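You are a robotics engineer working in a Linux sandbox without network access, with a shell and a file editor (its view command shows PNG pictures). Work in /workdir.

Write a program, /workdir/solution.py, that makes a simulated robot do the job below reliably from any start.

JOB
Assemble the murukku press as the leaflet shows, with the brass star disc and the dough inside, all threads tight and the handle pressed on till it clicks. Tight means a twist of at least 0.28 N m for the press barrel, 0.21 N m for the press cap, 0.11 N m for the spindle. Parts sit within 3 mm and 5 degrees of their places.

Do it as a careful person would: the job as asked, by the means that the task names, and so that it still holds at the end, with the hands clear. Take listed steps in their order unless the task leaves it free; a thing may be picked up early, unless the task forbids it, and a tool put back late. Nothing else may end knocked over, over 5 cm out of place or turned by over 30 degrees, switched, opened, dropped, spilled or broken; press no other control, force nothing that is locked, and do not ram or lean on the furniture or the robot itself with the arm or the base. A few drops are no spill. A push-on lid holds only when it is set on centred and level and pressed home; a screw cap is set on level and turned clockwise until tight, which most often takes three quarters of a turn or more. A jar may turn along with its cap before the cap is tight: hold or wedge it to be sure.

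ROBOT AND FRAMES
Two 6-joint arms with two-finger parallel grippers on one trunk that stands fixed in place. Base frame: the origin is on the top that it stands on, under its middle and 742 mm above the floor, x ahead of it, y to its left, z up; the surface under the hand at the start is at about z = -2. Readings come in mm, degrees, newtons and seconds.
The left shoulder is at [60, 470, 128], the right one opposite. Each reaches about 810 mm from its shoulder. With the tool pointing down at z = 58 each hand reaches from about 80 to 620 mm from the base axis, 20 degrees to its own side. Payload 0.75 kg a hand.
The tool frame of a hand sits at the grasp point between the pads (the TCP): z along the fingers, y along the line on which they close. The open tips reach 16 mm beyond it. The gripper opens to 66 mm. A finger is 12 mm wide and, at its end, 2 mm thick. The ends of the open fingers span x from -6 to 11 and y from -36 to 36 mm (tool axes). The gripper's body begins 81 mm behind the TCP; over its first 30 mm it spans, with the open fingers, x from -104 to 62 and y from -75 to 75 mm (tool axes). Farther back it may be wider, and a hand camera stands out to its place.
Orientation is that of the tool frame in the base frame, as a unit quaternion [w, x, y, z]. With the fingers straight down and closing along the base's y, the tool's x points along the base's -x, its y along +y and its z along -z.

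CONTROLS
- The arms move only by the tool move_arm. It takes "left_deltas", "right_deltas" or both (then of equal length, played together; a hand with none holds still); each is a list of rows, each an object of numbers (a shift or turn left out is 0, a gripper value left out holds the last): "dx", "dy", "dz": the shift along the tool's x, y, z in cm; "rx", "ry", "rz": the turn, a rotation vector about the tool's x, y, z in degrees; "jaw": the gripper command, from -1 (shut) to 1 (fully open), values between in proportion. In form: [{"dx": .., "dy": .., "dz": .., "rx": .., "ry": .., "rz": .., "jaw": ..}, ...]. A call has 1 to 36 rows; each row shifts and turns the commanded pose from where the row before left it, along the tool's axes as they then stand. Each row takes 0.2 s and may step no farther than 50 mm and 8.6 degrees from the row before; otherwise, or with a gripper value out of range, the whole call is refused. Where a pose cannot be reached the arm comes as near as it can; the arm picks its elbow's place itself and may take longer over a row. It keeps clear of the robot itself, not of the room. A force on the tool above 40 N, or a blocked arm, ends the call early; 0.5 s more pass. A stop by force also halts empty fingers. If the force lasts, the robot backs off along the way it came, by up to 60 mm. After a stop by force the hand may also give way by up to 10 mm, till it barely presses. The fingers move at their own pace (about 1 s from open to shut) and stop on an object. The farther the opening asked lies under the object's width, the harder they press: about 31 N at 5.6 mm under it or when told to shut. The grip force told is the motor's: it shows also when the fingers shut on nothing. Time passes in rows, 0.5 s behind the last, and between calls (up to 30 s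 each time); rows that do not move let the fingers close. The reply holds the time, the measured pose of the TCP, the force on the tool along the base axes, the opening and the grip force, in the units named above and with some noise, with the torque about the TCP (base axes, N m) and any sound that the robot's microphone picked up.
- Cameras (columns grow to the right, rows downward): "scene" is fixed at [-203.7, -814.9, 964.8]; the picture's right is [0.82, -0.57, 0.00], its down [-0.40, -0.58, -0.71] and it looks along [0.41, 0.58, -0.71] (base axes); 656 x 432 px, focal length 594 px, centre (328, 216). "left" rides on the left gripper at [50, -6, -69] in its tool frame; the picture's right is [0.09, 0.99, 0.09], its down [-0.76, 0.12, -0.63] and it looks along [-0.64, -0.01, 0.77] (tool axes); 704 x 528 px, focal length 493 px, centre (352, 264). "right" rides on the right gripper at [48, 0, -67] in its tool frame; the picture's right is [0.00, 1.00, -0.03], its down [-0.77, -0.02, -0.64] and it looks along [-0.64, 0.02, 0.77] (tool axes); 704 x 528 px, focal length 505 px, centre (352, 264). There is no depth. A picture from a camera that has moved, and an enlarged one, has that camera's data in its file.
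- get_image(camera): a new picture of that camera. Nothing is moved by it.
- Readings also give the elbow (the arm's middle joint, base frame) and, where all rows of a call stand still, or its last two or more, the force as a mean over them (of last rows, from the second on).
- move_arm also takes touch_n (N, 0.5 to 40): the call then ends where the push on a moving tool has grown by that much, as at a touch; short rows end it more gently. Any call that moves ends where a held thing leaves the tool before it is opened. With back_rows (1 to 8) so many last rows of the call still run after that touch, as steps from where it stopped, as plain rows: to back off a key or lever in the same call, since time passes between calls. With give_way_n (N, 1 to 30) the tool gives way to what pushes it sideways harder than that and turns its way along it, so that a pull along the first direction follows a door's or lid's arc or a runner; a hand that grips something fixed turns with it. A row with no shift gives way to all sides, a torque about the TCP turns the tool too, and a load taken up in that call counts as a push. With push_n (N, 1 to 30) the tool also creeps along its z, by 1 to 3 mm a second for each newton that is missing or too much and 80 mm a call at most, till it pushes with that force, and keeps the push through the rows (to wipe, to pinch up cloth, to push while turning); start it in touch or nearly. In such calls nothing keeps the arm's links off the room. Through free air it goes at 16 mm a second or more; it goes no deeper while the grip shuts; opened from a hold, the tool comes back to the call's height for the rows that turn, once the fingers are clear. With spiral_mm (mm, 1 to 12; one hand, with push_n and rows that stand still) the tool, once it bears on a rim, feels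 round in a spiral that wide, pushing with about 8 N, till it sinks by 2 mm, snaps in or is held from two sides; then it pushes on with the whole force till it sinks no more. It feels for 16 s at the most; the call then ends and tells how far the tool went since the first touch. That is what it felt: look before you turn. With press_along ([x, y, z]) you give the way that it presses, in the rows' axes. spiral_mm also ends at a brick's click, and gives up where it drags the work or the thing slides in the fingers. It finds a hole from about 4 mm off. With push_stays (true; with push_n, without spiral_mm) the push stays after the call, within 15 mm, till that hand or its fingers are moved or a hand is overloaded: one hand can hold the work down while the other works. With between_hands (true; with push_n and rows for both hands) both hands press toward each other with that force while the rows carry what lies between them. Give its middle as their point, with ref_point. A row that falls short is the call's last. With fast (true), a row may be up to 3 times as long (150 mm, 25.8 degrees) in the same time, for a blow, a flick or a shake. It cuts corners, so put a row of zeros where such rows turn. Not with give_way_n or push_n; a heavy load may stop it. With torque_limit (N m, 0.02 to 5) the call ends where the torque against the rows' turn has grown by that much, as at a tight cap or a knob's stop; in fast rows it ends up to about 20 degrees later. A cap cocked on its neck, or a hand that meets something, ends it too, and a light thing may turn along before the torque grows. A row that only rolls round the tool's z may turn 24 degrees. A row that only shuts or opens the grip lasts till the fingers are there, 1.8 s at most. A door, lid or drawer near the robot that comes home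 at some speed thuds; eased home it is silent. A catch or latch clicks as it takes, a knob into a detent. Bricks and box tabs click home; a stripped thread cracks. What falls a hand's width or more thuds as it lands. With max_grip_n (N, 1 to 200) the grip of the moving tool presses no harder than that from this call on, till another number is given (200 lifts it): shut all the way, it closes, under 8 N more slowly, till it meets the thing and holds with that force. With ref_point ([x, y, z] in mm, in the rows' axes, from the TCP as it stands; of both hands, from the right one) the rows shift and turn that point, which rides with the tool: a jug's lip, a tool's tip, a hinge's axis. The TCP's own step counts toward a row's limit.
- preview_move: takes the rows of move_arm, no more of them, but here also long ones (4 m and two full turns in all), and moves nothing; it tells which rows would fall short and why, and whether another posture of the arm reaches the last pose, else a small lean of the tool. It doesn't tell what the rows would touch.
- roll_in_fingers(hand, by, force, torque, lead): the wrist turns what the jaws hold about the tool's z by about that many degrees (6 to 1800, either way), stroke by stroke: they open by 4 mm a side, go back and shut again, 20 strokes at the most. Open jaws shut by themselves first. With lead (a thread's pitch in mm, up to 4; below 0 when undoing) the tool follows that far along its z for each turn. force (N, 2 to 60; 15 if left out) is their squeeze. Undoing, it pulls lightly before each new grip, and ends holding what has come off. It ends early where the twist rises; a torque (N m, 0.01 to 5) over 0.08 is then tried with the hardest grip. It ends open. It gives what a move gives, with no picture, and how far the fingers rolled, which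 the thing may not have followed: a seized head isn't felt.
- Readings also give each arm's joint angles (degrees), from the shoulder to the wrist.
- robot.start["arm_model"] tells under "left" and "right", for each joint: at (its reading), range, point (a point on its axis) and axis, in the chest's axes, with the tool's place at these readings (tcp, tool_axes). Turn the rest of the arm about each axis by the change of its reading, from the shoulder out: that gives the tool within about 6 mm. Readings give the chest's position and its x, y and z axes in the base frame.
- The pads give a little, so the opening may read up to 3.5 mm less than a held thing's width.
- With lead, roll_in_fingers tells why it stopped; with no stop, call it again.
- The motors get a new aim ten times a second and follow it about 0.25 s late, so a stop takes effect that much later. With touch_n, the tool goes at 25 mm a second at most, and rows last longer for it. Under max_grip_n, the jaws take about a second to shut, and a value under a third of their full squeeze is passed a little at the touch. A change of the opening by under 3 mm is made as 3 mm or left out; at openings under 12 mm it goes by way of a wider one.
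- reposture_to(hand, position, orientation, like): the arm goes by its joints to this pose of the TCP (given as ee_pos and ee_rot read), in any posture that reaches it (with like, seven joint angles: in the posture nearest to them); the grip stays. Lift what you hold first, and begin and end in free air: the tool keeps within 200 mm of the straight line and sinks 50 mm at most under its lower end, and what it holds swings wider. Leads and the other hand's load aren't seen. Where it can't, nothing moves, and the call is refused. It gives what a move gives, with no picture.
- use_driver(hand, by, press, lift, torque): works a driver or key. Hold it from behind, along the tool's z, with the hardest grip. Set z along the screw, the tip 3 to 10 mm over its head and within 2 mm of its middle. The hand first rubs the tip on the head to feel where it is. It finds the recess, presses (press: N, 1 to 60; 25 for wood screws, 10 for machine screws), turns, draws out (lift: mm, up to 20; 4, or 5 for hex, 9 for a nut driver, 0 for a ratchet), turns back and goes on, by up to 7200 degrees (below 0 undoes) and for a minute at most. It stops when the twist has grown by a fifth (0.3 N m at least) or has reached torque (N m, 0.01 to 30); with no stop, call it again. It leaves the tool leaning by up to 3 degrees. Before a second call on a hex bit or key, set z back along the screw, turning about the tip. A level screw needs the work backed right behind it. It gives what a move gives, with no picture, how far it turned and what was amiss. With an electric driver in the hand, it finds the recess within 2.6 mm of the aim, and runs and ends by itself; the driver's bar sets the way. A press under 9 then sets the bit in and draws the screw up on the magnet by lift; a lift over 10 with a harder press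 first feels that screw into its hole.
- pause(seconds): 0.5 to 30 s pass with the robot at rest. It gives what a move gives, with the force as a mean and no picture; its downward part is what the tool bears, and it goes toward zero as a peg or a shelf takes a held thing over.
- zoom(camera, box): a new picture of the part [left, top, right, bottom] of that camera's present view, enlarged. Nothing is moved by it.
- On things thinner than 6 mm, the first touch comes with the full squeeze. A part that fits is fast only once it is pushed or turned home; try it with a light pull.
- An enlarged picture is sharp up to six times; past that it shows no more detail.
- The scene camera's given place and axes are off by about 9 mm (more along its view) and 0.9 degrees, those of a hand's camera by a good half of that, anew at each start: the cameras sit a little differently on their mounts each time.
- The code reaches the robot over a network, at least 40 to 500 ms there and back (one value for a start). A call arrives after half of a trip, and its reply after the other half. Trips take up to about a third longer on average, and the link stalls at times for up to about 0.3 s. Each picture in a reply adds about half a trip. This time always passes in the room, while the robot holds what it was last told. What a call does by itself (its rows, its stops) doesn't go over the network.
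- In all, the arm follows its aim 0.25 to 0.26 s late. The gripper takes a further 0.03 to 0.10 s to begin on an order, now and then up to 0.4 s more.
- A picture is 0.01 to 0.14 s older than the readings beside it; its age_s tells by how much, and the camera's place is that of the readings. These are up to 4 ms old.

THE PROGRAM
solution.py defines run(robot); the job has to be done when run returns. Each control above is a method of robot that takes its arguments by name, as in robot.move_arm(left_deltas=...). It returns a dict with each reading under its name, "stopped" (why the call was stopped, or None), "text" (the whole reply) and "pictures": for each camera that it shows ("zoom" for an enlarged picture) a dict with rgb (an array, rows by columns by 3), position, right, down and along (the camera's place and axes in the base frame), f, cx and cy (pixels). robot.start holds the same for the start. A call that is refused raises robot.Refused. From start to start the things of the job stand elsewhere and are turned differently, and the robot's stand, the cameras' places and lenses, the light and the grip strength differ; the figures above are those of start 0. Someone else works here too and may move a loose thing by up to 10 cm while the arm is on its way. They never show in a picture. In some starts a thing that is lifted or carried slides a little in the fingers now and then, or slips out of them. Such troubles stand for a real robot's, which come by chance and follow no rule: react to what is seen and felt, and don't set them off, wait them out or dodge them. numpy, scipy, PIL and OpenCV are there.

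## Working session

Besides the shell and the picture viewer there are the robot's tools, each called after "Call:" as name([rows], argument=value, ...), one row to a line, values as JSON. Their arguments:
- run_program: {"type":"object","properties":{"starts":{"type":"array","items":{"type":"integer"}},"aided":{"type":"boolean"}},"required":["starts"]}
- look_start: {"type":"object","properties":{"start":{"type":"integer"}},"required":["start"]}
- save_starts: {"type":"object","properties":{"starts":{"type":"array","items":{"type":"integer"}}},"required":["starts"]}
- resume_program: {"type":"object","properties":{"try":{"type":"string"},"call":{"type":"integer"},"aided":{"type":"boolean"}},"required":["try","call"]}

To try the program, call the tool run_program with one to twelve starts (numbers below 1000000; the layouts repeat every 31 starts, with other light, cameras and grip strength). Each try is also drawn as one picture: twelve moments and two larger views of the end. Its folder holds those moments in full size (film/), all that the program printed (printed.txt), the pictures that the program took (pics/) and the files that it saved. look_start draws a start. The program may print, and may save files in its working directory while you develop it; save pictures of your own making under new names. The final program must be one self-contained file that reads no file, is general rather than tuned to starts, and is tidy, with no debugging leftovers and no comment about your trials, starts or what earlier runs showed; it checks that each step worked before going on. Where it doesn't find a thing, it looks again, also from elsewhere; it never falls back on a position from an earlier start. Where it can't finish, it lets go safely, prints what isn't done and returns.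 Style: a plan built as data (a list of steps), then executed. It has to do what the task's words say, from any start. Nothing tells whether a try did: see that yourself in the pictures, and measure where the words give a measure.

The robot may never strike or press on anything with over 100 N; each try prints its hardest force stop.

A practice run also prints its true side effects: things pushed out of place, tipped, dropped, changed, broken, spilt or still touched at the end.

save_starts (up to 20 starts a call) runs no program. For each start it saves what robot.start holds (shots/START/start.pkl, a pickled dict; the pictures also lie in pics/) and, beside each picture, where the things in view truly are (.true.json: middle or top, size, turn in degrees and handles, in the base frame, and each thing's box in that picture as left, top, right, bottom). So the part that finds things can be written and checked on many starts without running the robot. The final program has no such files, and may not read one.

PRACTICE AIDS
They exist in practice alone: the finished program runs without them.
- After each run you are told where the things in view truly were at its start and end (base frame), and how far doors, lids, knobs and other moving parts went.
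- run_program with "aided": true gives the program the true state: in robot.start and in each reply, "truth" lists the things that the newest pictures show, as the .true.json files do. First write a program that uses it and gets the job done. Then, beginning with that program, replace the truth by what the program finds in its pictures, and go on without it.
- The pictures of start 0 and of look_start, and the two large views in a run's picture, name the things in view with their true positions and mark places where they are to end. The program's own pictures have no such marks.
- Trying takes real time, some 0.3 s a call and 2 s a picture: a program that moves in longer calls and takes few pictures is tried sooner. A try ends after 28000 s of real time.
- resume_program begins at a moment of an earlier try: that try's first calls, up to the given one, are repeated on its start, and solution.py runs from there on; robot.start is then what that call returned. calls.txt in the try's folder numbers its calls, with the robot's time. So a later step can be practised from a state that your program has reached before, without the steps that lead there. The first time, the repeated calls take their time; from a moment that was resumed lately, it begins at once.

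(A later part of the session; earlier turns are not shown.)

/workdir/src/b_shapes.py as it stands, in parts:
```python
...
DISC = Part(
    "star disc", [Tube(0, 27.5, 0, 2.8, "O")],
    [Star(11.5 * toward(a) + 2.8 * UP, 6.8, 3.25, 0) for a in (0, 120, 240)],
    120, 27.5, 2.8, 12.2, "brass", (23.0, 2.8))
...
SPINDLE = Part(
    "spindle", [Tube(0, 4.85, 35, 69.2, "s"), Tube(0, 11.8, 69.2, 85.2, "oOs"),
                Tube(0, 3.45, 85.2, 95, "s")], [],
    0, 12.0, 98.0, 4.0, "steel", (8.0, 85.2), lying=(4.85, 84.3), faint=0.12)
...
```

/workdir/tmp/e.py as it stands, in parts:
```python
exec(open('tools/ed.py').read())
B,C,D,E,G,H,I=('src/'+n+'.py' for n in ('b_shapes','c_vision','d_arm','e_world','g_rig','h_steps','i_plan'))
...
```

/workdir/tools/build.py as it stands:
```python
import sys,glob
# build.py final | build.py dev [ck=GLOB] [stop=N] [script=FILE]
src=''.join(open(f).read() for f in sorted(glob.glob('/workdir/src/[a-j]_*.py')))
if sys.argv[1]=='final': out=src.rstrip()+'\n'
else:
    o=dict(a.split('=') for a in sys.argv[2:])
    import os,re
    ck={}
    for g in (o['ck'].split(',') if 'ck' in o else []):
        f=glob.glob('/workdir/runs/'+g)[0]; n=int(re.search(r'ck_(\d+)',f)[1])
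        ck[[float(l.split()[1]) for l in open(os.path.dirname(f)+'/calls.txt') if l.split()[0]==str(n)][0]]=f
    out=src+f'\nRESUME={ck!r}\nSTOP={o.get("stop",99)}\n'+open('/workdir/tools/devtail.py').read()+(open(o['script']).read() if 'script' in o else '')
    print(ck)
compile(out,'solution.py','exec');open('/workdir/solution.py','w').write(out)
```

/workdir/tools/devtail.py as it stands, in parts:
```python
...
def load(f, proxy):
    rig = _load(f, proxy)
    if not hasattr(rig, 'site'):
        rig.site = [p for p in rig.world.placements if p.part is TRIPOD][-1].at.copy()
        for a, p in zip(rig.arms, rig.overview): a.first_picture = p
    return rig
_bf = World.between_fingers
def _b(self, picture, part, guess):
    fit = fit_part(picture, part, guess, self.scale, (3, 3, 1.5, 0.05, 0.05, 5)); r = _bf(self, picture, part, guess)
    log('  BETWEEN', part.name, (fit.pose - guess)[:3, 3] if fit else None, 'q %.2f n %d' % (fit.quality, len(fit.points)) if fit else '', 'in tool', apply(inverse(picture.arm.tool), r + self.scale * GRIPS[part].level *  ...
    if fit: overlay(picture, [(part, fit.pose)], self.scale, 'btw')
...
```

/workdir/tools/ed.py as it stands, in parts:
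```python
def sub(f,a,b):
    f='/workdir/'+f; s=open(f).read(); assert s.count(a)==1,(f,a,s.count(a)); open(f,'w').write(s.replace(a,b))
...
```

```bash
cd /workdir && cat src/e_world.py src/f_site.py
```

```text
# --------------------------------------------------------------------- world

PICTURE_SLACK = np.array([0.3, 0.3, 0.3, 0.06, 0.06, 0.06])     # what the arm's model leaves unexplained
SIGHTING_SLACK = np.array([0.2, 0.3, 0.3, 0.003])               # model errors: height, tilts, size
LAID_OUT, SEATED, LOOSE, ASKEW = (0.5, 0.1), (0.8, 0.3), (4, 4), (15, 20)   # slack of a part's height and lean
MOVED_COST = 50.0
CELL = 4.0


@dataclass(eq=False)
class Placement:
    """A part during a time in which it stays put."""
    part: Part
    pose: np.ndarray
    rest: float             # expected height above the table
    slack: tuple            # how far its height and its lean may be from that
    sightings: list = field(default_factory=list)

    @property
    def at(self):
        return self.pose[:3, 3]

    @property
    def yaw(self):
        return bearing(self.pose[:3, 0])

    @property
    def toppled(self):
        return bool(self.part.lying) and tilt_of(self.pose) > TOPPLED

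    @property
    def upward(self):
        """The direction on the part that should point up."""
        return (self.pose @ pose(turn=(0, -self.part.lying[1] if self.toppled else 0, 0)))[:3, 2]


class World:
    """Estimates the parts' poses, their scale, the table's height and the arms' errors together."""

    def __init__(self, arms):
        self.arms = arms
        self.table, self.scale = -4.0, 1.0
        self.placements = []
        self.current = {}
        self.mounted = {}                   # the parts of the press, and their heights at scale 1
        self.fixtures = np.zeros((0, 3))    # points on other things that stand in the way
        self.cost = 0.0

    def expect(self, part, T, rest, slack):
        """Begin a new placement of the part."""
        self.current[part] = Placement(part, T, rest, slack)
        self.placements = [p for p in self.placements if p.sightings or p in self.current.values()]
        self.placements.append(self.current[part])
        return self.current[part]

    def expect_press(self, axis):
        """The press has been handled, and stands near this point now."""
        for part, height in self.mounted.items():
            rest, topmost = self.scale * height, part is list(self.mounted)[-1]
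            placed = pose((*axis[:2], self.table + rest), (0, 0, self.current[part].yaw))
            self.expect(part, placed, rest, LOOSE if topmost else SEATED)

    def forget(self, part):
        self.mounted.pop(part, None)
        self.current.pop(part, None)

    def expect_dropped(self, part, point):
        """The part has fallen to the table from this point."""
        self.forget(part)
        self.expect(part, pose((*point[:2], self.table)), 0.0, ASKEW)

    def top_of(self, part):
        return apply(self.current[part].pose, self.scale * part.height * UP)

    def headroom(self, berth, but=None, floor=-1000.0):
        """A function that tells how far some points are above the floor and all things within berth."""
        def cells(points):
            return tuple(np.clip(np.round(points[:, :2] / CELL) + 200, 0, 399).astype(int).T)

        things = np.concatenate([self.fixtures] + [
            apply(placement.pose @ spun(turn), self.scale * part.cloud)
            for part, placement in self.current.items() if part is not but
            for turn in ((0, 40, 80) if part is TRIPOD and not placement.sightings else (0,))])
        tops = np.full((400, 400), floor)
        np.maximum.at(tops, cells(things), things[:, 2])
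        tops = cv2.dilate(tops, cv2.getStructuringElement(cv2.MORPH_ELLIPSE, [2 * round(berth / CELL) + 1] * 2))
        return lambda points: np.min(points[:, 2] - tops[cells(points)])

    def hider(self, picture, part):
        """A test for the points that the other parts hide in the picture."""
        def hidden(points):
            covered = np.zeros(len(points), bool)
            for other in self.current.values():
                if other.part is not part:
                    into = np.diag([1 / self.scale] * 3 + [1]) @ inverse(other.pose)
                    covered |= other.part.hides(apply(into, points), apply(into, picture.eye))
            return covered
        return hidden

    def spot(self, picture, part, guess, radius, expected=False):
        """The part's sighting within radius of guess, or None.

        A part that is expected there may also be in shade, mostly hidden, higher, lower or tilted.
        """
        hidden, best, shape, guesses = self.hider(picture, part), None, part, [guess]
        if expected:
            shape = part if part.faint else replace(part, colour="any")
            guesses += [raised(guess, height) for height in (5, -5, 10)]
            guesses += [nudged(guess, np.r_[0, 0, 0, 11 * toward(a)]) for a in range(0, 360, 60)]
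        places = (place for T in guesses
                  for place in likely_places(picture, shape, T, self.scale, radius, 1 if radius <= 30 else 6, hidden))
        for place in places:
            for farther in (0, -0.04, 0.04, -0.08, 0.08):
                start = pose(farther * (place[:3, 3] + part.height * UP - picture.eye)) @ place
                fits = [fit_part(picture, part, start, self.scale, (10, 10, 10, 2, 2, 10), hidden, within)
                        for within in ((4, 1) if expected and not farther else (4,))]
                fit = max(fits, key=lambda fit: fit.quality if fit else 0)
                in_view = fit.in_view / (max(0.5, fit.exposed) if expected else 1) if fit else 0
                enough = 0.35 if expected and fit and fit.quality > SURE_FIT else 0.55
                if in_view > enough and (best is None or fit.quality > best.quality):
                    best = fit
                if in_view < 0.45 or not 0.45 < fit.quality < SURE_FIT:
                    break
            if expected and best and best.quality > SURE_FIT:
                break
        return best if best and best.quality > GOOD_FIT - part.faint else None

    def discover(self, picture, part):
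        """A full sighting of the part anywhere apart from the others, which begins a new placement; or None."""
        known = self.current.get(part)
        others = [other.at for other in self.current.values() if other is not known]
        stances = [(known.rest if known and not known.toppled else part.rest, 0)]
        if known and part.lying and part not in self.mounted:
            stances.append((self.scale * part.lying[0] + 2, part.lying[1]))
        for rest, tilt in stances:
            sighting = self.spot(picture, part, pose((300, 0, self.table + rest), (0, tilt, 0)), 510)
            if (sighting and min(sighting.in_view, sighting.quality) > 0.7
                    and all(np.linalg.norm(at - sighting.pose[:3, 3]) > 25 for at in others)):
                self.expect(part, sighting.pose, rest, max(LOOSE, known.slack) if known else LAID_OUT)
                return sighting
        return None

    def drift(self, picture, part):
        """How far the part has been nudged along the table, if enough of it shows."""
        placed = self.current[part].pose
        fit = fit_outline(picture, lambda eye: part.outline(eye, True), placed, self.scale,
                          (2, 2, 0.1, 0.05, 0.05, 0.05), (12, 8, 5, 3, 2.5), self.hider(picture, part))
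        plain = fit is not None and len(fit.points) > 30 and fit.quality > 0.7
        return (fit.pose - placed)[:3, 3] * (1, 1, 0) if plain else np.zeros(3)

    def between_fingers(self, picture, part, guess):
        """Where an upright part stands between the open fingers, within a few mm of guess."""
        fit = fit_part(picture, part, guess, self.scale, (3, 3, 1.5, 0.05, 0.05, 5))
        return (fit.pose if fit and fit.quality > 0.7 else guess)[:3, 3]

    def misses(self, picture, part):
        """Whether the picture shows the part's place without the part."""
        fit = fit_outline(picture, lambda eye: part.outline(eye, True), self.current[part].pose, self.scale,
                          (2, 2, 2, 1, 1, 1), (12, 8, 5, 3.5), self.hider(picture, part))
        return fit is not None and len(fit.points) > 30 and fit.quality < 0.45

    def observe(self, picture, wanted, within=np.inf):
        """Find the wanted parts anywhere, and known ones within a distance near their places; returns those seen."""
        sightings = {}
        for part in PARTS:
            known = self.current.get(part)
            if known and (any(sighting.picture is picture for sighting in known.sightings)
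                          or part not in wanted and np.linalg.norm(self.top_of(part) - picture.eye) > within):
                continue
            sighting = known and self.spot(picture, part, known.pose, 30, part in wanted)
            if not sighting and part in wanted:
                sighting = self.discover(picture, part)
            if sighting:
                sightings[part] = sighting
        picture.shed()
        self.record(sightings)
        return sightings

    def record(self, sightings):
        """Take in one picture's sightings; one that contradicts the rest marks a moved part."""
        for part, sighting in sightings.items():
            self.current[part].sightings.append(sighting)
        allowed, suspects = self.cost + MOVED_COST + 10 * len(sightings), list(sightings)
        while suspects and self.adjust() > allowed:
            part = min(suspects, key=self.cost_without_newest)
            suspects.remove(part)
            old = self.current[part]
            new = self.expect(part, sightings[part].pose, old.rest, max(LOOSE, old.slack))
            new.sightings.append(old.sightings.pop())
            if not suspects:
                self.adjust()

    def cost_without_newest(self, part):
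        sightings = self.current[part].sightings
        newest = sightings.pop()
        cost = self.adjust()
        sightings.append(newest)
        return cost

    def adjust(self):
        """Bundle adjustment over all sightings; returns the remaining cost."""
        pictures = list(dict.fromkeys(s.picture for p in self.placements for s in p.sightings))
        slots, size = {}, 2
        for owner in [*self.arms, *self.placements, *pictures]:
            width = len(ERROR_SPREAD) if isinstance(owner, Arm) else 6
            slots[owner] = np.arange(size, size + width)
            size += width
        for _ in range(8):
            normal, pull, cost = np.zeros((size, size)), np.zeros(size), 0.0
            for columns, jacobian, miss in self.conditions(slots, pictures):
                normal[np.ix_(columns, columns)] += jacobian.T @ jacobian
                pull[columns] += jacobian.T @ miss
                cost += miss @ miss
            step = np.linalg.solve(normal + 1e-4 * np.eye(size), pull)
            self.table += step[0]
            self.scale += step[1]
            for arm in self.arms:
                arm.errors = arm.errors + step[slots[arm]]
            for placement in self.placements:
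                placement.pose = nudged(placement.pose, step[slots[placement]])
            for picture in pictures:
                picture.slack = picture.slack + step[slots[picture]]
            self.cost = cost - step @ pull
            if step @ pull < 0.5:
                break
        for picture in pictures:
            picture.camera = nudged(picture.arm.camera_at(picture.q)[0], picture.slack)
        return self.cost

    def conditions(self, slots, pictures):
        """Weighted linear conditions (columns, jacobian, miss) on a step of all unknowns."""
        def prior(columns, miss, spread):
            return columns, np.diag(1 / np.asarray(spread, float)), np.asarray(miss) / spread

        yield prior([0, 1], [-4 - self.table, 1 - self.scale], (6, 0.06))
        for arm in self.arms:
            yield prior(slots[arm], -arm.errors, ERROR_SPREAD)
        camera_steps = {}
        for picture in pictures:
            camera, camera_steps[picture] = picture.arm.camera_at(picture.q)
            picture.camera = nudged(camera, picture.slack)
            yield prior(slots[picture], -picture.slack, PICTURE_SLACK)
        for placement in self.placements:
            own = slots[placement]
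            height, lean = placement.slack
            lean = max(lean, 1.0) if placement.part is SPINDLE else lean
            yield prior(own[3:], np.cross(placement.upward, UP) / RAD, (lean, lean, 30))
            gap = self.table + placement.rest - placement.at[2]
            yield [0, own[2]], np.array([[-1.0, 1.0]]) / height, np.array([gap]) / height
            for sighting in placement.sightings:
                picture = sighting.picture
                by_part, by_camera, by_scale, miss = self.edge_conditions(placement, sighting)
                yield (np.r_[own, slots[picture], slots[picture.arm], 1],
                       np.c_[by_part, by_camera, by_camera @ camera_steps[picture], by_scale], miss)

    def edge_conditions(self, placement, sighting):
        """A sighting's edges boiled down to seven conditions, allowing for model errors."""
        picture, root = sighting.picture, np.sqrt(sighting.weights)[:, None]
        points = self.facing_like(placement, sighting)
        miss = ((sighting.uv - picture.project(points)) * sighting.normals).sum(1) * root[:, 0]
        rate = picture.edge_gradient(points, sighting.normals) * root

        def about(origin):
            return np.c_[rate, np.cross(points - origin, rate) * RAD, ((points - origin) * rate).sum(1)]

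        by_part, by_camera, central = about(placement.at), -about(picture.eye), about(points.mean(0))
        basis = np.linalg.qr(central)[0].T
        errors = basis @ central[:, [2, 3, 4, 6]] * SIGHTING_SLACK
        whiten = np.linalg.solve(np.linalg.cholesky(np.eye(7) + errors @ errors.T), basis)
        return whiten @ by_part[:, :6], whiten @ by_camera[:, :6], whiten @ by_part[:, 6] / self.scale, whiten @ miss

    def facing_like(self, placement, sighting):
        """The sighting's points on the placed part, turned by its symmetry to face as they did."""
        turn = bearing(placement.pose[:3, :3].T @ sighting.pose[:3, 0])
        if placement.part.period:
            turn -= wrapped(turn, placement.part.period)
        return apply(placement.pose @ spun(turn), self.scale * sighting.points)


# --------------------------------------------------------- room on the table

GROUND = np.stack(np.meshgrid(np.arange(40, 400, CELL), np.arange(-220, 200, CELL), indexing="ij"), -1)
MAST_BERTH = 155.0      # from the robot's middle to the axis of a turning hand


def table_room(world, pictures):
    """For each cell of GROUND, how far the bare table extends round it."""
    points = np.dstack([GROUND, np.full(GROUND.shape[:2], world.table)])
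    views, votes = np.zeros((2, *GROUND.shape[:2]))
    for arm in {picture.arm for picture in pictures}:
        own = [(picture, picture.project(points)) for picture in pictures if picture.arm is arm]
        colours = np.log([sample(cv2.blur(picture.rgb.astype(np.float32), (5, 5)), uv) + 1 for picture, uv in own])
        seen = np.array([picture.shows(uv) for picture, uv in own])
        tints = np.diff(colours, axis=-1)
        bare = np.linalg.norm(tints - np.median(tints[seen], axis=0), axis=-1) < 0.12
        views += seen.sum(0)
        votes += (seen & bare).sum(0)
    bare = votes > 0.3 * views
    for leg in LEGS:
        foot = apply(world.current[TRIPOD].pose, world.scale * FOOT_CIRCLE * toward(leg))
        bare |= np.linalg.norm(points - foot, axis=-1) < 2 * FOOT_RADIUS
    return CELL * cv2.distanceTransform(cv2.medianBlur(bare.astype(np.uint8), 5), cv2.DIST_L2, 5)


def best_site(world, room, reaches):
    """The tripod's pose with most room for its feet, its hands and the arms' reaches."""
    sites = GROUND[::2, ::2]

    def distance(point):
        return np.linalg.norm(sites - point[:2], axis=-1)

    margins = [reach - distance(arm.shoulder) for arm, reach in reaches]
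    margins += [distance(other.at) - world.scale * (other.part.radius + FOOT_CIRCLE + FOOT_RADIUS)
                for other in world.current.values() if other.part is not TRIPOD]
    margins.append(distance(np.zeros(2)) - MAST_BERTH)
    options = []
    for yaw in range(0, 120, 10):
        feet = [sites + world.scale * FOOT_CIRCLE * toward(yaw + leg)[:2] for leg in LEGS]
        spare = [sample(room, (foot - GROUND[0, 0])[..., ::-1] / CELL) - world.scale * FOOT_RADIUS for foot in feet]
        cramp = np.exp(-np.array(margins + spare) / 10).sum(0)
        options.append((cramp.min(), pose((*sites.reshape(-1, 2)[cramp.argmin()], world.table), (0, 0, yaw))))
    return min(options, key=lambda option: option[0])[1]
```

```bash
cd /workdir && sed -n 1,244p src/b_shapes.py
```

```text
# -------------------------------------------------------------------- shapes
# A solid gives the edges that it shows to an eye, as (points, tangents), and
# tells which points it hides from that eye.

SKIN = 0.05


def segment(a, b, count):
    along = (np.arange(count)[:, None] + 0.8) / (count + 0.6)
    return a + along * (b - a), np.tile(unit(b - a), (count, 1))


def rounded(points, one, other, fillet, eye):
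    """Where a rounded edge between faces with these normals shows, and if it is a silhouette."""
    facing_one = ((eye - points) * one).sum(1, keepdims=True)
    facing_other = ((eye - points) * other).sum(1, keepdims=True)
    silhouette = facing_one * facing_other < 0
    normal = np.where(silhouette, abs(facing_other) * one + abs(facing_one) * other, one + other)
    return points + fillet * (unit(normal) - one - other), silhouette[:, 0]


class Tube:
    """Upright tube. shows: o/O outer rim below/above, i/I inner rim, s sides."""

    def __init__(self, inner, outer, bottom, top, shows, fillet=0.0, at=(0, 0, 0)):
        self.inner, self.outer, self.bottom, self.top = inner, outer, bottom, top
        self.shows, self.fillet, self.at = shows, fillet, np.array(at, float)

    def edges(self, eye):
        rims = {"o": (self.outer, self.bottom), "O": (self.outer, self.top),
                "i": (self.inner, self.bottom), "I": (self.inner, self.top)}
        for key, (radius, z) in rims.items():
            if key in self.shows:
                count = 64 if radius > 16 else 28
                angle = (np.arange(count) + 0.5) * 2 * np.pi / count
                out = np.c_[np.cos(angle), np.sin(angle), np.zeros(count)]
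                points, tangents = self.at + radius * out + z * UP, np.cross(UP, out)
                if self.fillet and key in "oO":
                    points, silhouette = rounded(points, out, UP if key == "O" else -UP, self.fillet, eye)
                    sharp = silhouette | (self.fillet < 1)
                    points, tangents = points[sharp], tangents[sharp]
                yield points, tangents
        if "s" in self.shows:
            half = np.arccos(min(1, self.outer / (flat_distance(eye, self.at) + 1e-9))) / RAD
            count = 12 if self.top - self.bottom > 24 else 5
            for side in (half, -half):
                foot = self.at + self.outer * toward(bearing(eye - self.at) + side)
                yield segment(foot + self.bottom * UP, foot + self.top * UP, count)

    def hides(self, points, eye):
        start, ray = points - self.at, eye - points
        rise = np.where(abs(ray[:, 2]) < 1e-9, 1e-9, ray[:, 2])
        skin = SKIN + 0.3 * self.fillet
        a = (self.bottom + skin - start[:, 2]) / rise
        b = (self.top - skin - start[:, 2]) / rise
        enter, leave = np.minimum(a, b).clip(0), np.maximum(a, b).clip(None, 1)
        start, ray = start[:, :2], ray[:, :2]
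        nearest = np.clip(-(start * ray).sum(1) / ((ray ** 2).sum(1) + 1e-9), enter, leave)
        radius = [np.linalg.norm(start + t[:, None] * ray, axis=1) for t in (nearest, enter, leave)]
        return ((enter < leave) & (radius[0] < self.outer - skin)
                & (np.maximum(radius[1], radius[2]) > self.inner + SKIN))


class Prism:
    """Upright regular prism with a corner at the given bearing."""

    def __init__(self, sides, radius, bottom, top, corner):
        angles = corner + np.arange(sides) * 360 / sides
        self.corners = np.array([radius * toward(a) for a in angles])
        self.bottom, self.top = bottom * UP, top * UP
        self.normals = np.array([toward(a + 180 / sides) for a in angles] + [UP, -UP])
        self.levels = np.r_[[radius * np.cos(np.pi / sides)] * sides, top, -bottom]

    def edges(self, eye):
        for a, b in zip(self.corners, np.roll(self.corners, 1, 0)):
            yield segment(a + self.top, b + self.top, 5)
            yield segment(a + self.bottom, b + self.bottom, 5)
            yield segment(a + self.bottom, a + self.top, 3)

    def hides(self, points, eye):
        rate = (eye - points) @ self.normals.T
        t = (self.levels - SKIN - points @ self.normals.T) / np.where(abs(rate) < 1e-9, 1e-9, rate)
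        return np.where(rate < 0, t, 0).max(1).clip(0) < np.where(rate >= 0, t, 1).min(1).clip(None, 1)


class Rod:
    """Round bar between two points."""

    def __init__(self, a, b, radius):
        self.a, self.b, self.radius = np.array(a, float), np.array(b, float), radius

    def edges(self, eye):
        side = self.radius * unit(np.cross(self.b - self.a, eye - self.a))
        yield segment(self.a + side, self.b + side, 6)
        yield segment(self.a - side, self.b - side, 6)

    def hides(self, points, eye):
        ray = unit(eye - points)[:, None]
        centres = np.linspace(self.a, self.b, 10)[None] - points[:, None]
        ahead = (centres * ray).sum(2, keepdims=True).clip(0)
        return np.linalg.norm(centres - ahead * ray, axis=2).min(1) < self.radius - 0.2


class Block:
    """Box with rounded edges."""

    def __init__(self, centre, half, fillet):
        self.centre, self.half, self.fillet = np.array(centre, float), np.array(half, float), fillet
        self.normals = np.r_[np.eye(3), -np.eye(3)]
        self.levels = np.tile(self.half, 2) - 0.3 * fillet + self.normals @ self.centre

    def edges(self, eye):
        for axis, first, second in product(range(3), (1, -1), (1, -1)):
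            along, one, other = np.roll(np.eye(3), -axis, 0) * [[1], [first], [second]]
            middle, reach = self.centre + (one + other) * self.half, along * (self.half - self.fillet)
            points, tangents = segment(middle - reach, middle + reach, int(reach.sum() / 2) + 2)
            points, silhouette = rounded(points, one, other, self.fillet, eye)
            yield points[silhouette], tangents[silhouette]

    hides = Prism.hides


class Star:
    """Outline of a six-pointed opening."""

    def __init__(self, centre, outer, inner, point):
        self.corners = np.array([centre + (inner if k % 2 else outer) * toward(point + 30 * k)
                                 for k in range(12)])

    def edges(self, eye):
        following = np.roll(self.corners, 1, 0)
        yield (self.corners + following) / 2, unit(following - self.corners)

    def hides(self, points, eye):
        return np.zeros(len(points), bool)


@dataclass(eq=False)
class Part:
    """A thing at scale 1, with its origin under its middle."""
    name: str
    round_solids: list
    other_solids: list
    period: float       # it looks the same after this turn; 0 if it is round
    radius: float
    height: float
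    rest: float         # height above the table at which it is laid out
    colour: str
    patch: tuple        # radius and height of a circle on it that has this colour
    lying: tuple = ()   # height of its origin and its tilt when it has toppled, if it is tall enough for that
    faint: float = 0.0  # share of its edges that may fade into a steel tray
    warp: np.ndarray = field(default_factory=lambda: np.eye(3))

    @cached_property
    def cloud(self):
        """Points all round the part, about 8 mm apart."""
        points = np.concatenate([points for solid in self.round_solids + self.other_solids
                                 for a in range(20, 360, 90) for points, _ in solid.edges(500 * (toward(a) + UP))])
        points = np.r_[[[0, 0, 0], [0, 0, self.height]], points]
        return points[np.unique(np.round(points / (8, 8, 4)), axis=0, return_index=True)[1]]

    def outline(self, eye, only_round=False):
        eye = np.linalg.solve(self.warp, eye)
        solids = self.round_solids + ([] if only_round else self.other_solids)
        edges = [edge for solid in solids for edge in solid.edges(eye)]
        points, tangents = (np.concatenate(column) for column in zip(*edges))
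        seen = ~self.hides(points, eye)
        seen &= abs((unit(eye - points) * tangents).sum(1)) < 0.985
        return points[seen] @ self.warp.T, tangents[seen] @ self.warp.T

    def hides(self, points, eye):
        return np.any([s.hides(points, eye) for s in self.round_solids + self.other_solids], axis=0)


LEGS = (90, 210, 330)
FOOT_CIRCLE, FOOT_RADIUS = 72.1, 10.7

TRIPOD = Part(
    "tripod", [Tube(28.85, 36.05, 61.0, 76.5, "oOI"), Tube(20.95, 28.85, 61.0, 65.25, "iI")],
    [solid for leg in LEGS for solid in (
        Tube(0, FOOT_RADIUS, 0, 7.1, "O", 0.6, FOOT_CIRCLE * toward(leg)),
        Rod(39.7 * toward(leg) + 62.2 * UP, 54.8 * toward(leg) + 55.6 * UP, 4.75),
        Rod(60.3 * toward(leg) + 47 * UP, 70.9 * toward(leg) + 12 * UP, 4.75))],
    120, 36.0, 76.5, 0.0, "brass", (32.5, 76.5))
DISC = Part(
    "star disc", [Tube(0, 27.5, 0, 2.8, "O")],
    [Star(11.5 * toward(a) + 2.8 * UP, 6.8, 3.25, 0) for a in (0, 120, 240)],
    120, 27.5, 2.8, 12.2, "brass", (23.0, 2.8))
BARREL = Part(
    "barrel", [Tube(24.8, 27.95, 0, 85.2, "oOI"), Tube(24.8, 27.5, 10, 75, "s")], [],
    0, 28.0, 85.2, 4.0, "brass", (26.3, 85.2), lying=(28.0, 90))
DOUGH = Part(
    "dough", [Tube(0, 21.5, 0, 55, "oOs", 4.8), Tube(0, 18.5, 55, 58.0, "O")], [],
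    0, 21.5, 58.0, 4.0, "dough", (12.0, 57.5), lying=(21.5, 90))
PISTON = Part(
    "piston", [Tube(0, 24.2, 0, 7.1, "oO"), Tube(0, 8.9, 7.1, 21.9, "oOs")], [],
    0, 24.2, 24.0, 4.0, "brass", (17.0, 7.1))
CAP = Part(
    "cap", [Tube(0, 31.7, 0, 11.5, "oO", 0.7), Tube(5.25, 13.0, 11.5, 27.1, "I")],
    [Prism(6, 16.1, 11.5, 27.1, 30)],
    60, 32.0, 27.1, 4.0, "brass", (24.0, 11.5))
SPINDLE = Part(
    "spindle", [Tube(0, 4.85, 35, 69.2, "s"), Tube(0, 11.8, 69.2, 85.2, "oOs"),
                Tube(0, 3.45, 85.2, 95, "s")], [],
    0, 12.0, 98.0, 4.0, "steel", (8.0, 85.2), lying=(4.85, 84.3), faint=0.12)
HANDLE = Part(
    "handle", [Tube(0, 10.7, 0, 16.9, "O")],
    [Block((33.1 * end, 0, 8.65), (22.7, 7.7, 8.65), 4.3) for end in (1, -1)],
    180, 56.0, 18.0, 4.0, "brass", (6.0, 17.5))
PARTS = (TRIPOD, DISC, BARREL, DOUGH, PISTON, CAP, SPINDLE, HANDLE)
AS_HELD = {     # what shows of these parts from close by, in the fingers
    SPINDLE: replace(SPINDLE, round_solids=[Tube(0, 4.85, 0, 35, "os"), *SPINDLE.round_solids]),
    HANDLE: replace(HANDLE, round_solids=[Tube(0, 10.8, 0, 17.5, "O", 1.7)], period=0),
}

FINGERTIP = np.array([3.2, 0.0, 16.0])      # middle of the fingers' ends, tool frame
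FULL_OPENING = 66.0


def finger_section(opening, side, back):
    """Corners of a finger's cross-section so far behind its end, in the tool frame."""
    far, near = -5.0 - 0.361 * back, 5.05 + 0.196 * back
    inner, outer = -0.09 + 0.101 * back, 1.51 + 0.453 * back
    return FINGERTIP + [[x, side * (opening / 2 + y), -back]
                        for x, y in ((far, inner), (near, inner), (near, outer), (far, outer))]


def finger_outline(opening):
    edges = []
    for side in (1, -1):
        end, root = finger_section(opening, side, 0), finger_section(opening, side, 36)
        edges += [segment(end[0], end[1], 10), segment(end[1], end[2], 2),
                  segment(end[0], root[0], 14), segment(end[2], root[2], 14)]
    return tuple(np.concatenate(column) for column in zip(*edges))


def hand_cloud(opening):
    """Points on the underside of the fingers, the camera and the gripper's body, in the tool frame."""
    fingers = [finger_section(opening, side, back) for side in (1, -1) for back in range(0, 97, 12)]
    camera = product(np.linspace(25, 80, 4), np.linspace(-31, 31, 4), [-44])
    body = product(np.linspace(-104, 62, 9), np.linspace(-75, 75, 8), [-81])
    return np.concatenate([*fingers, list(camera), list(body)])
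```

```bash
cd /workdir && cat tools/show.sh; cat tools/common.py; ls runs/056_start60 | grep ck_; ls runs/056_start57 | grep ck_; ls runs/056_start53 | grep ck_; df -h /workdir | tail -1; ls dev | head -40
```

```text
#!/bin/bash
# show.sh RUN_startN FROMSTEP [calls] : log from a step on
f=$(ls -d /workdir/runs/$1)/log.txt
sed -n "/^===== ${2:-0} /,/^===== ${TO:-99} /p" $f | grep -v "^   #.*\(get_image\|zoom\)" | grep -v "^  File\|^    [a-z~^]\|^     \|^Traceback" | { if [ -z "$3" ]; then grep -v "^   #.*[^']$" ; else cat; fi; } | sed "s/move_a {'\(left\|right\)_deltas': /mv /; s/ sag \[.*//; s/ slack \[[^]]*\]//; s/array//; s/  */ /g; s/\[ /[/g; s/ 0\./ ./g; s/-0\./-./g" | cut -c1-${W:-200}
np.set_printoptions(suppress=True,linewidth=200,precision=2)
TN={'tripod':'press tripod','star disc':'star disc','barrel':'press barrel','dough':'dough roll','piston':'piston','cap':'press cap','spindle':'spindle','handle':'wooden handle'}
def true_poses(truth):
    T={t['name']:t for t in truth};out={}
    for p in PARTS:
        t=T.get(TN[p.name])
        if t is None: continue
        P=pose([*t['centre'][:2],t['foot_top_z'][0]],(0,0,t['yaw']))
        if p is TRIPOD: P=P@pose((0,-18.2*t['size'][0]/146.7,0))
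        out[p]=P
    return out
def draw(im,pic,part,T,s,col=(0,255,255),r=0):
    P,_=part.outline(apply(inverse(T),pic.eye)/s)
    for u in pic.project(apply(T,s*P)).clip(-9,2000):
        cv2.circle(im,(int(round(u[0])),int(round(u[1]))),r,col,-1)
    return im
ck_0046_s0.pkl
ck_0064_s1.pkl
ck_0081_miss.pkl
ck_0096_s2.pkl
ck_0121_s3.pkl
ck_0197_s4.pkl
ck_0229_s5.pkl
ck_0262_s6.pkl
ck_0288_s7.pkl
ck_0365_s8.pkl
ck_0374_miss.pkl
ck_0389_miss.pkl
ck_0445_miss.pkl
ck_0046_s0.pkl
ck_0062_s1.pkl
ck_0091_s2.pkl
ck_0200_s3.pkl
ck_0292_s4.pkl
ck_0335_miss.pkl
ck_0340_miss.pkl
ck_0343_miss.pkl
ck_0345_miss.pkl
ck_0080_s0.pkl
ck_0108_s1.pkl
ck_0128_miss.pkl
ck_0142_s2.pkl
ck_0156_miss.pkl
ck_0159_miss.pkl
ck_0161_miss.pkl
ck_0194_s3.pkl
ck_0275_s4.pkl
ck_0311_s5.pkl
ck_0335_s6.pkl
ck_0360_s7.pkl
ck_0441_s8.pkl
ck_0496_s9.pkl
ck_0594_s10.pkl
ck_0620_s11.pkl
ck_0634_s12.pkl
ck_0635_s13.pkl
/dev/vda        252G  6.2G   75G   8% /
glide.py
lib2.py
p1.py
s1.py
s10.py
s11.py
s12.py
s2.py
s3.py
s4.py
s5.py
s6.py
s7.py
s8.py
s9.py
t1.py
t2.py
```

```bash
cd /workdir && python - <<'E'
exec(open('tools/ed.py').read())
sub('tools/devtail.py','''        for a, p in zip(rig.arms, rig.overview): a.first_picture = p
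    return rig''','''        for a, p in zip(rig.arms, rig.overview): a.first_picture = p
    if not hasattr(rig, 'vacant'):
        rig.vacant = {}
        for p in rig.world.placements:
            if p.part in rig.world.mounted and p.part not in (DISC, SPINDLE): rig.vacant.setdefault(p.part, p.pose)
    return rig''')
E
cat tools/ed.py; python tools/build.py dev
```

```text
def sub(f,a,b):
    f='/workdir/'+f; s=open(f).read(); assert s.count(a)==1,(f,a,s.count(a)); open(f,'w').write(s.replace(a,b))
def between(f,a,b,new):
    f='/workdir/'+f; s=open(f).read(); i=s.index(a); j=s.index(b,i) if b else len(s); open(f,'w').write(s[:i]+new+s[j:])
{}
```

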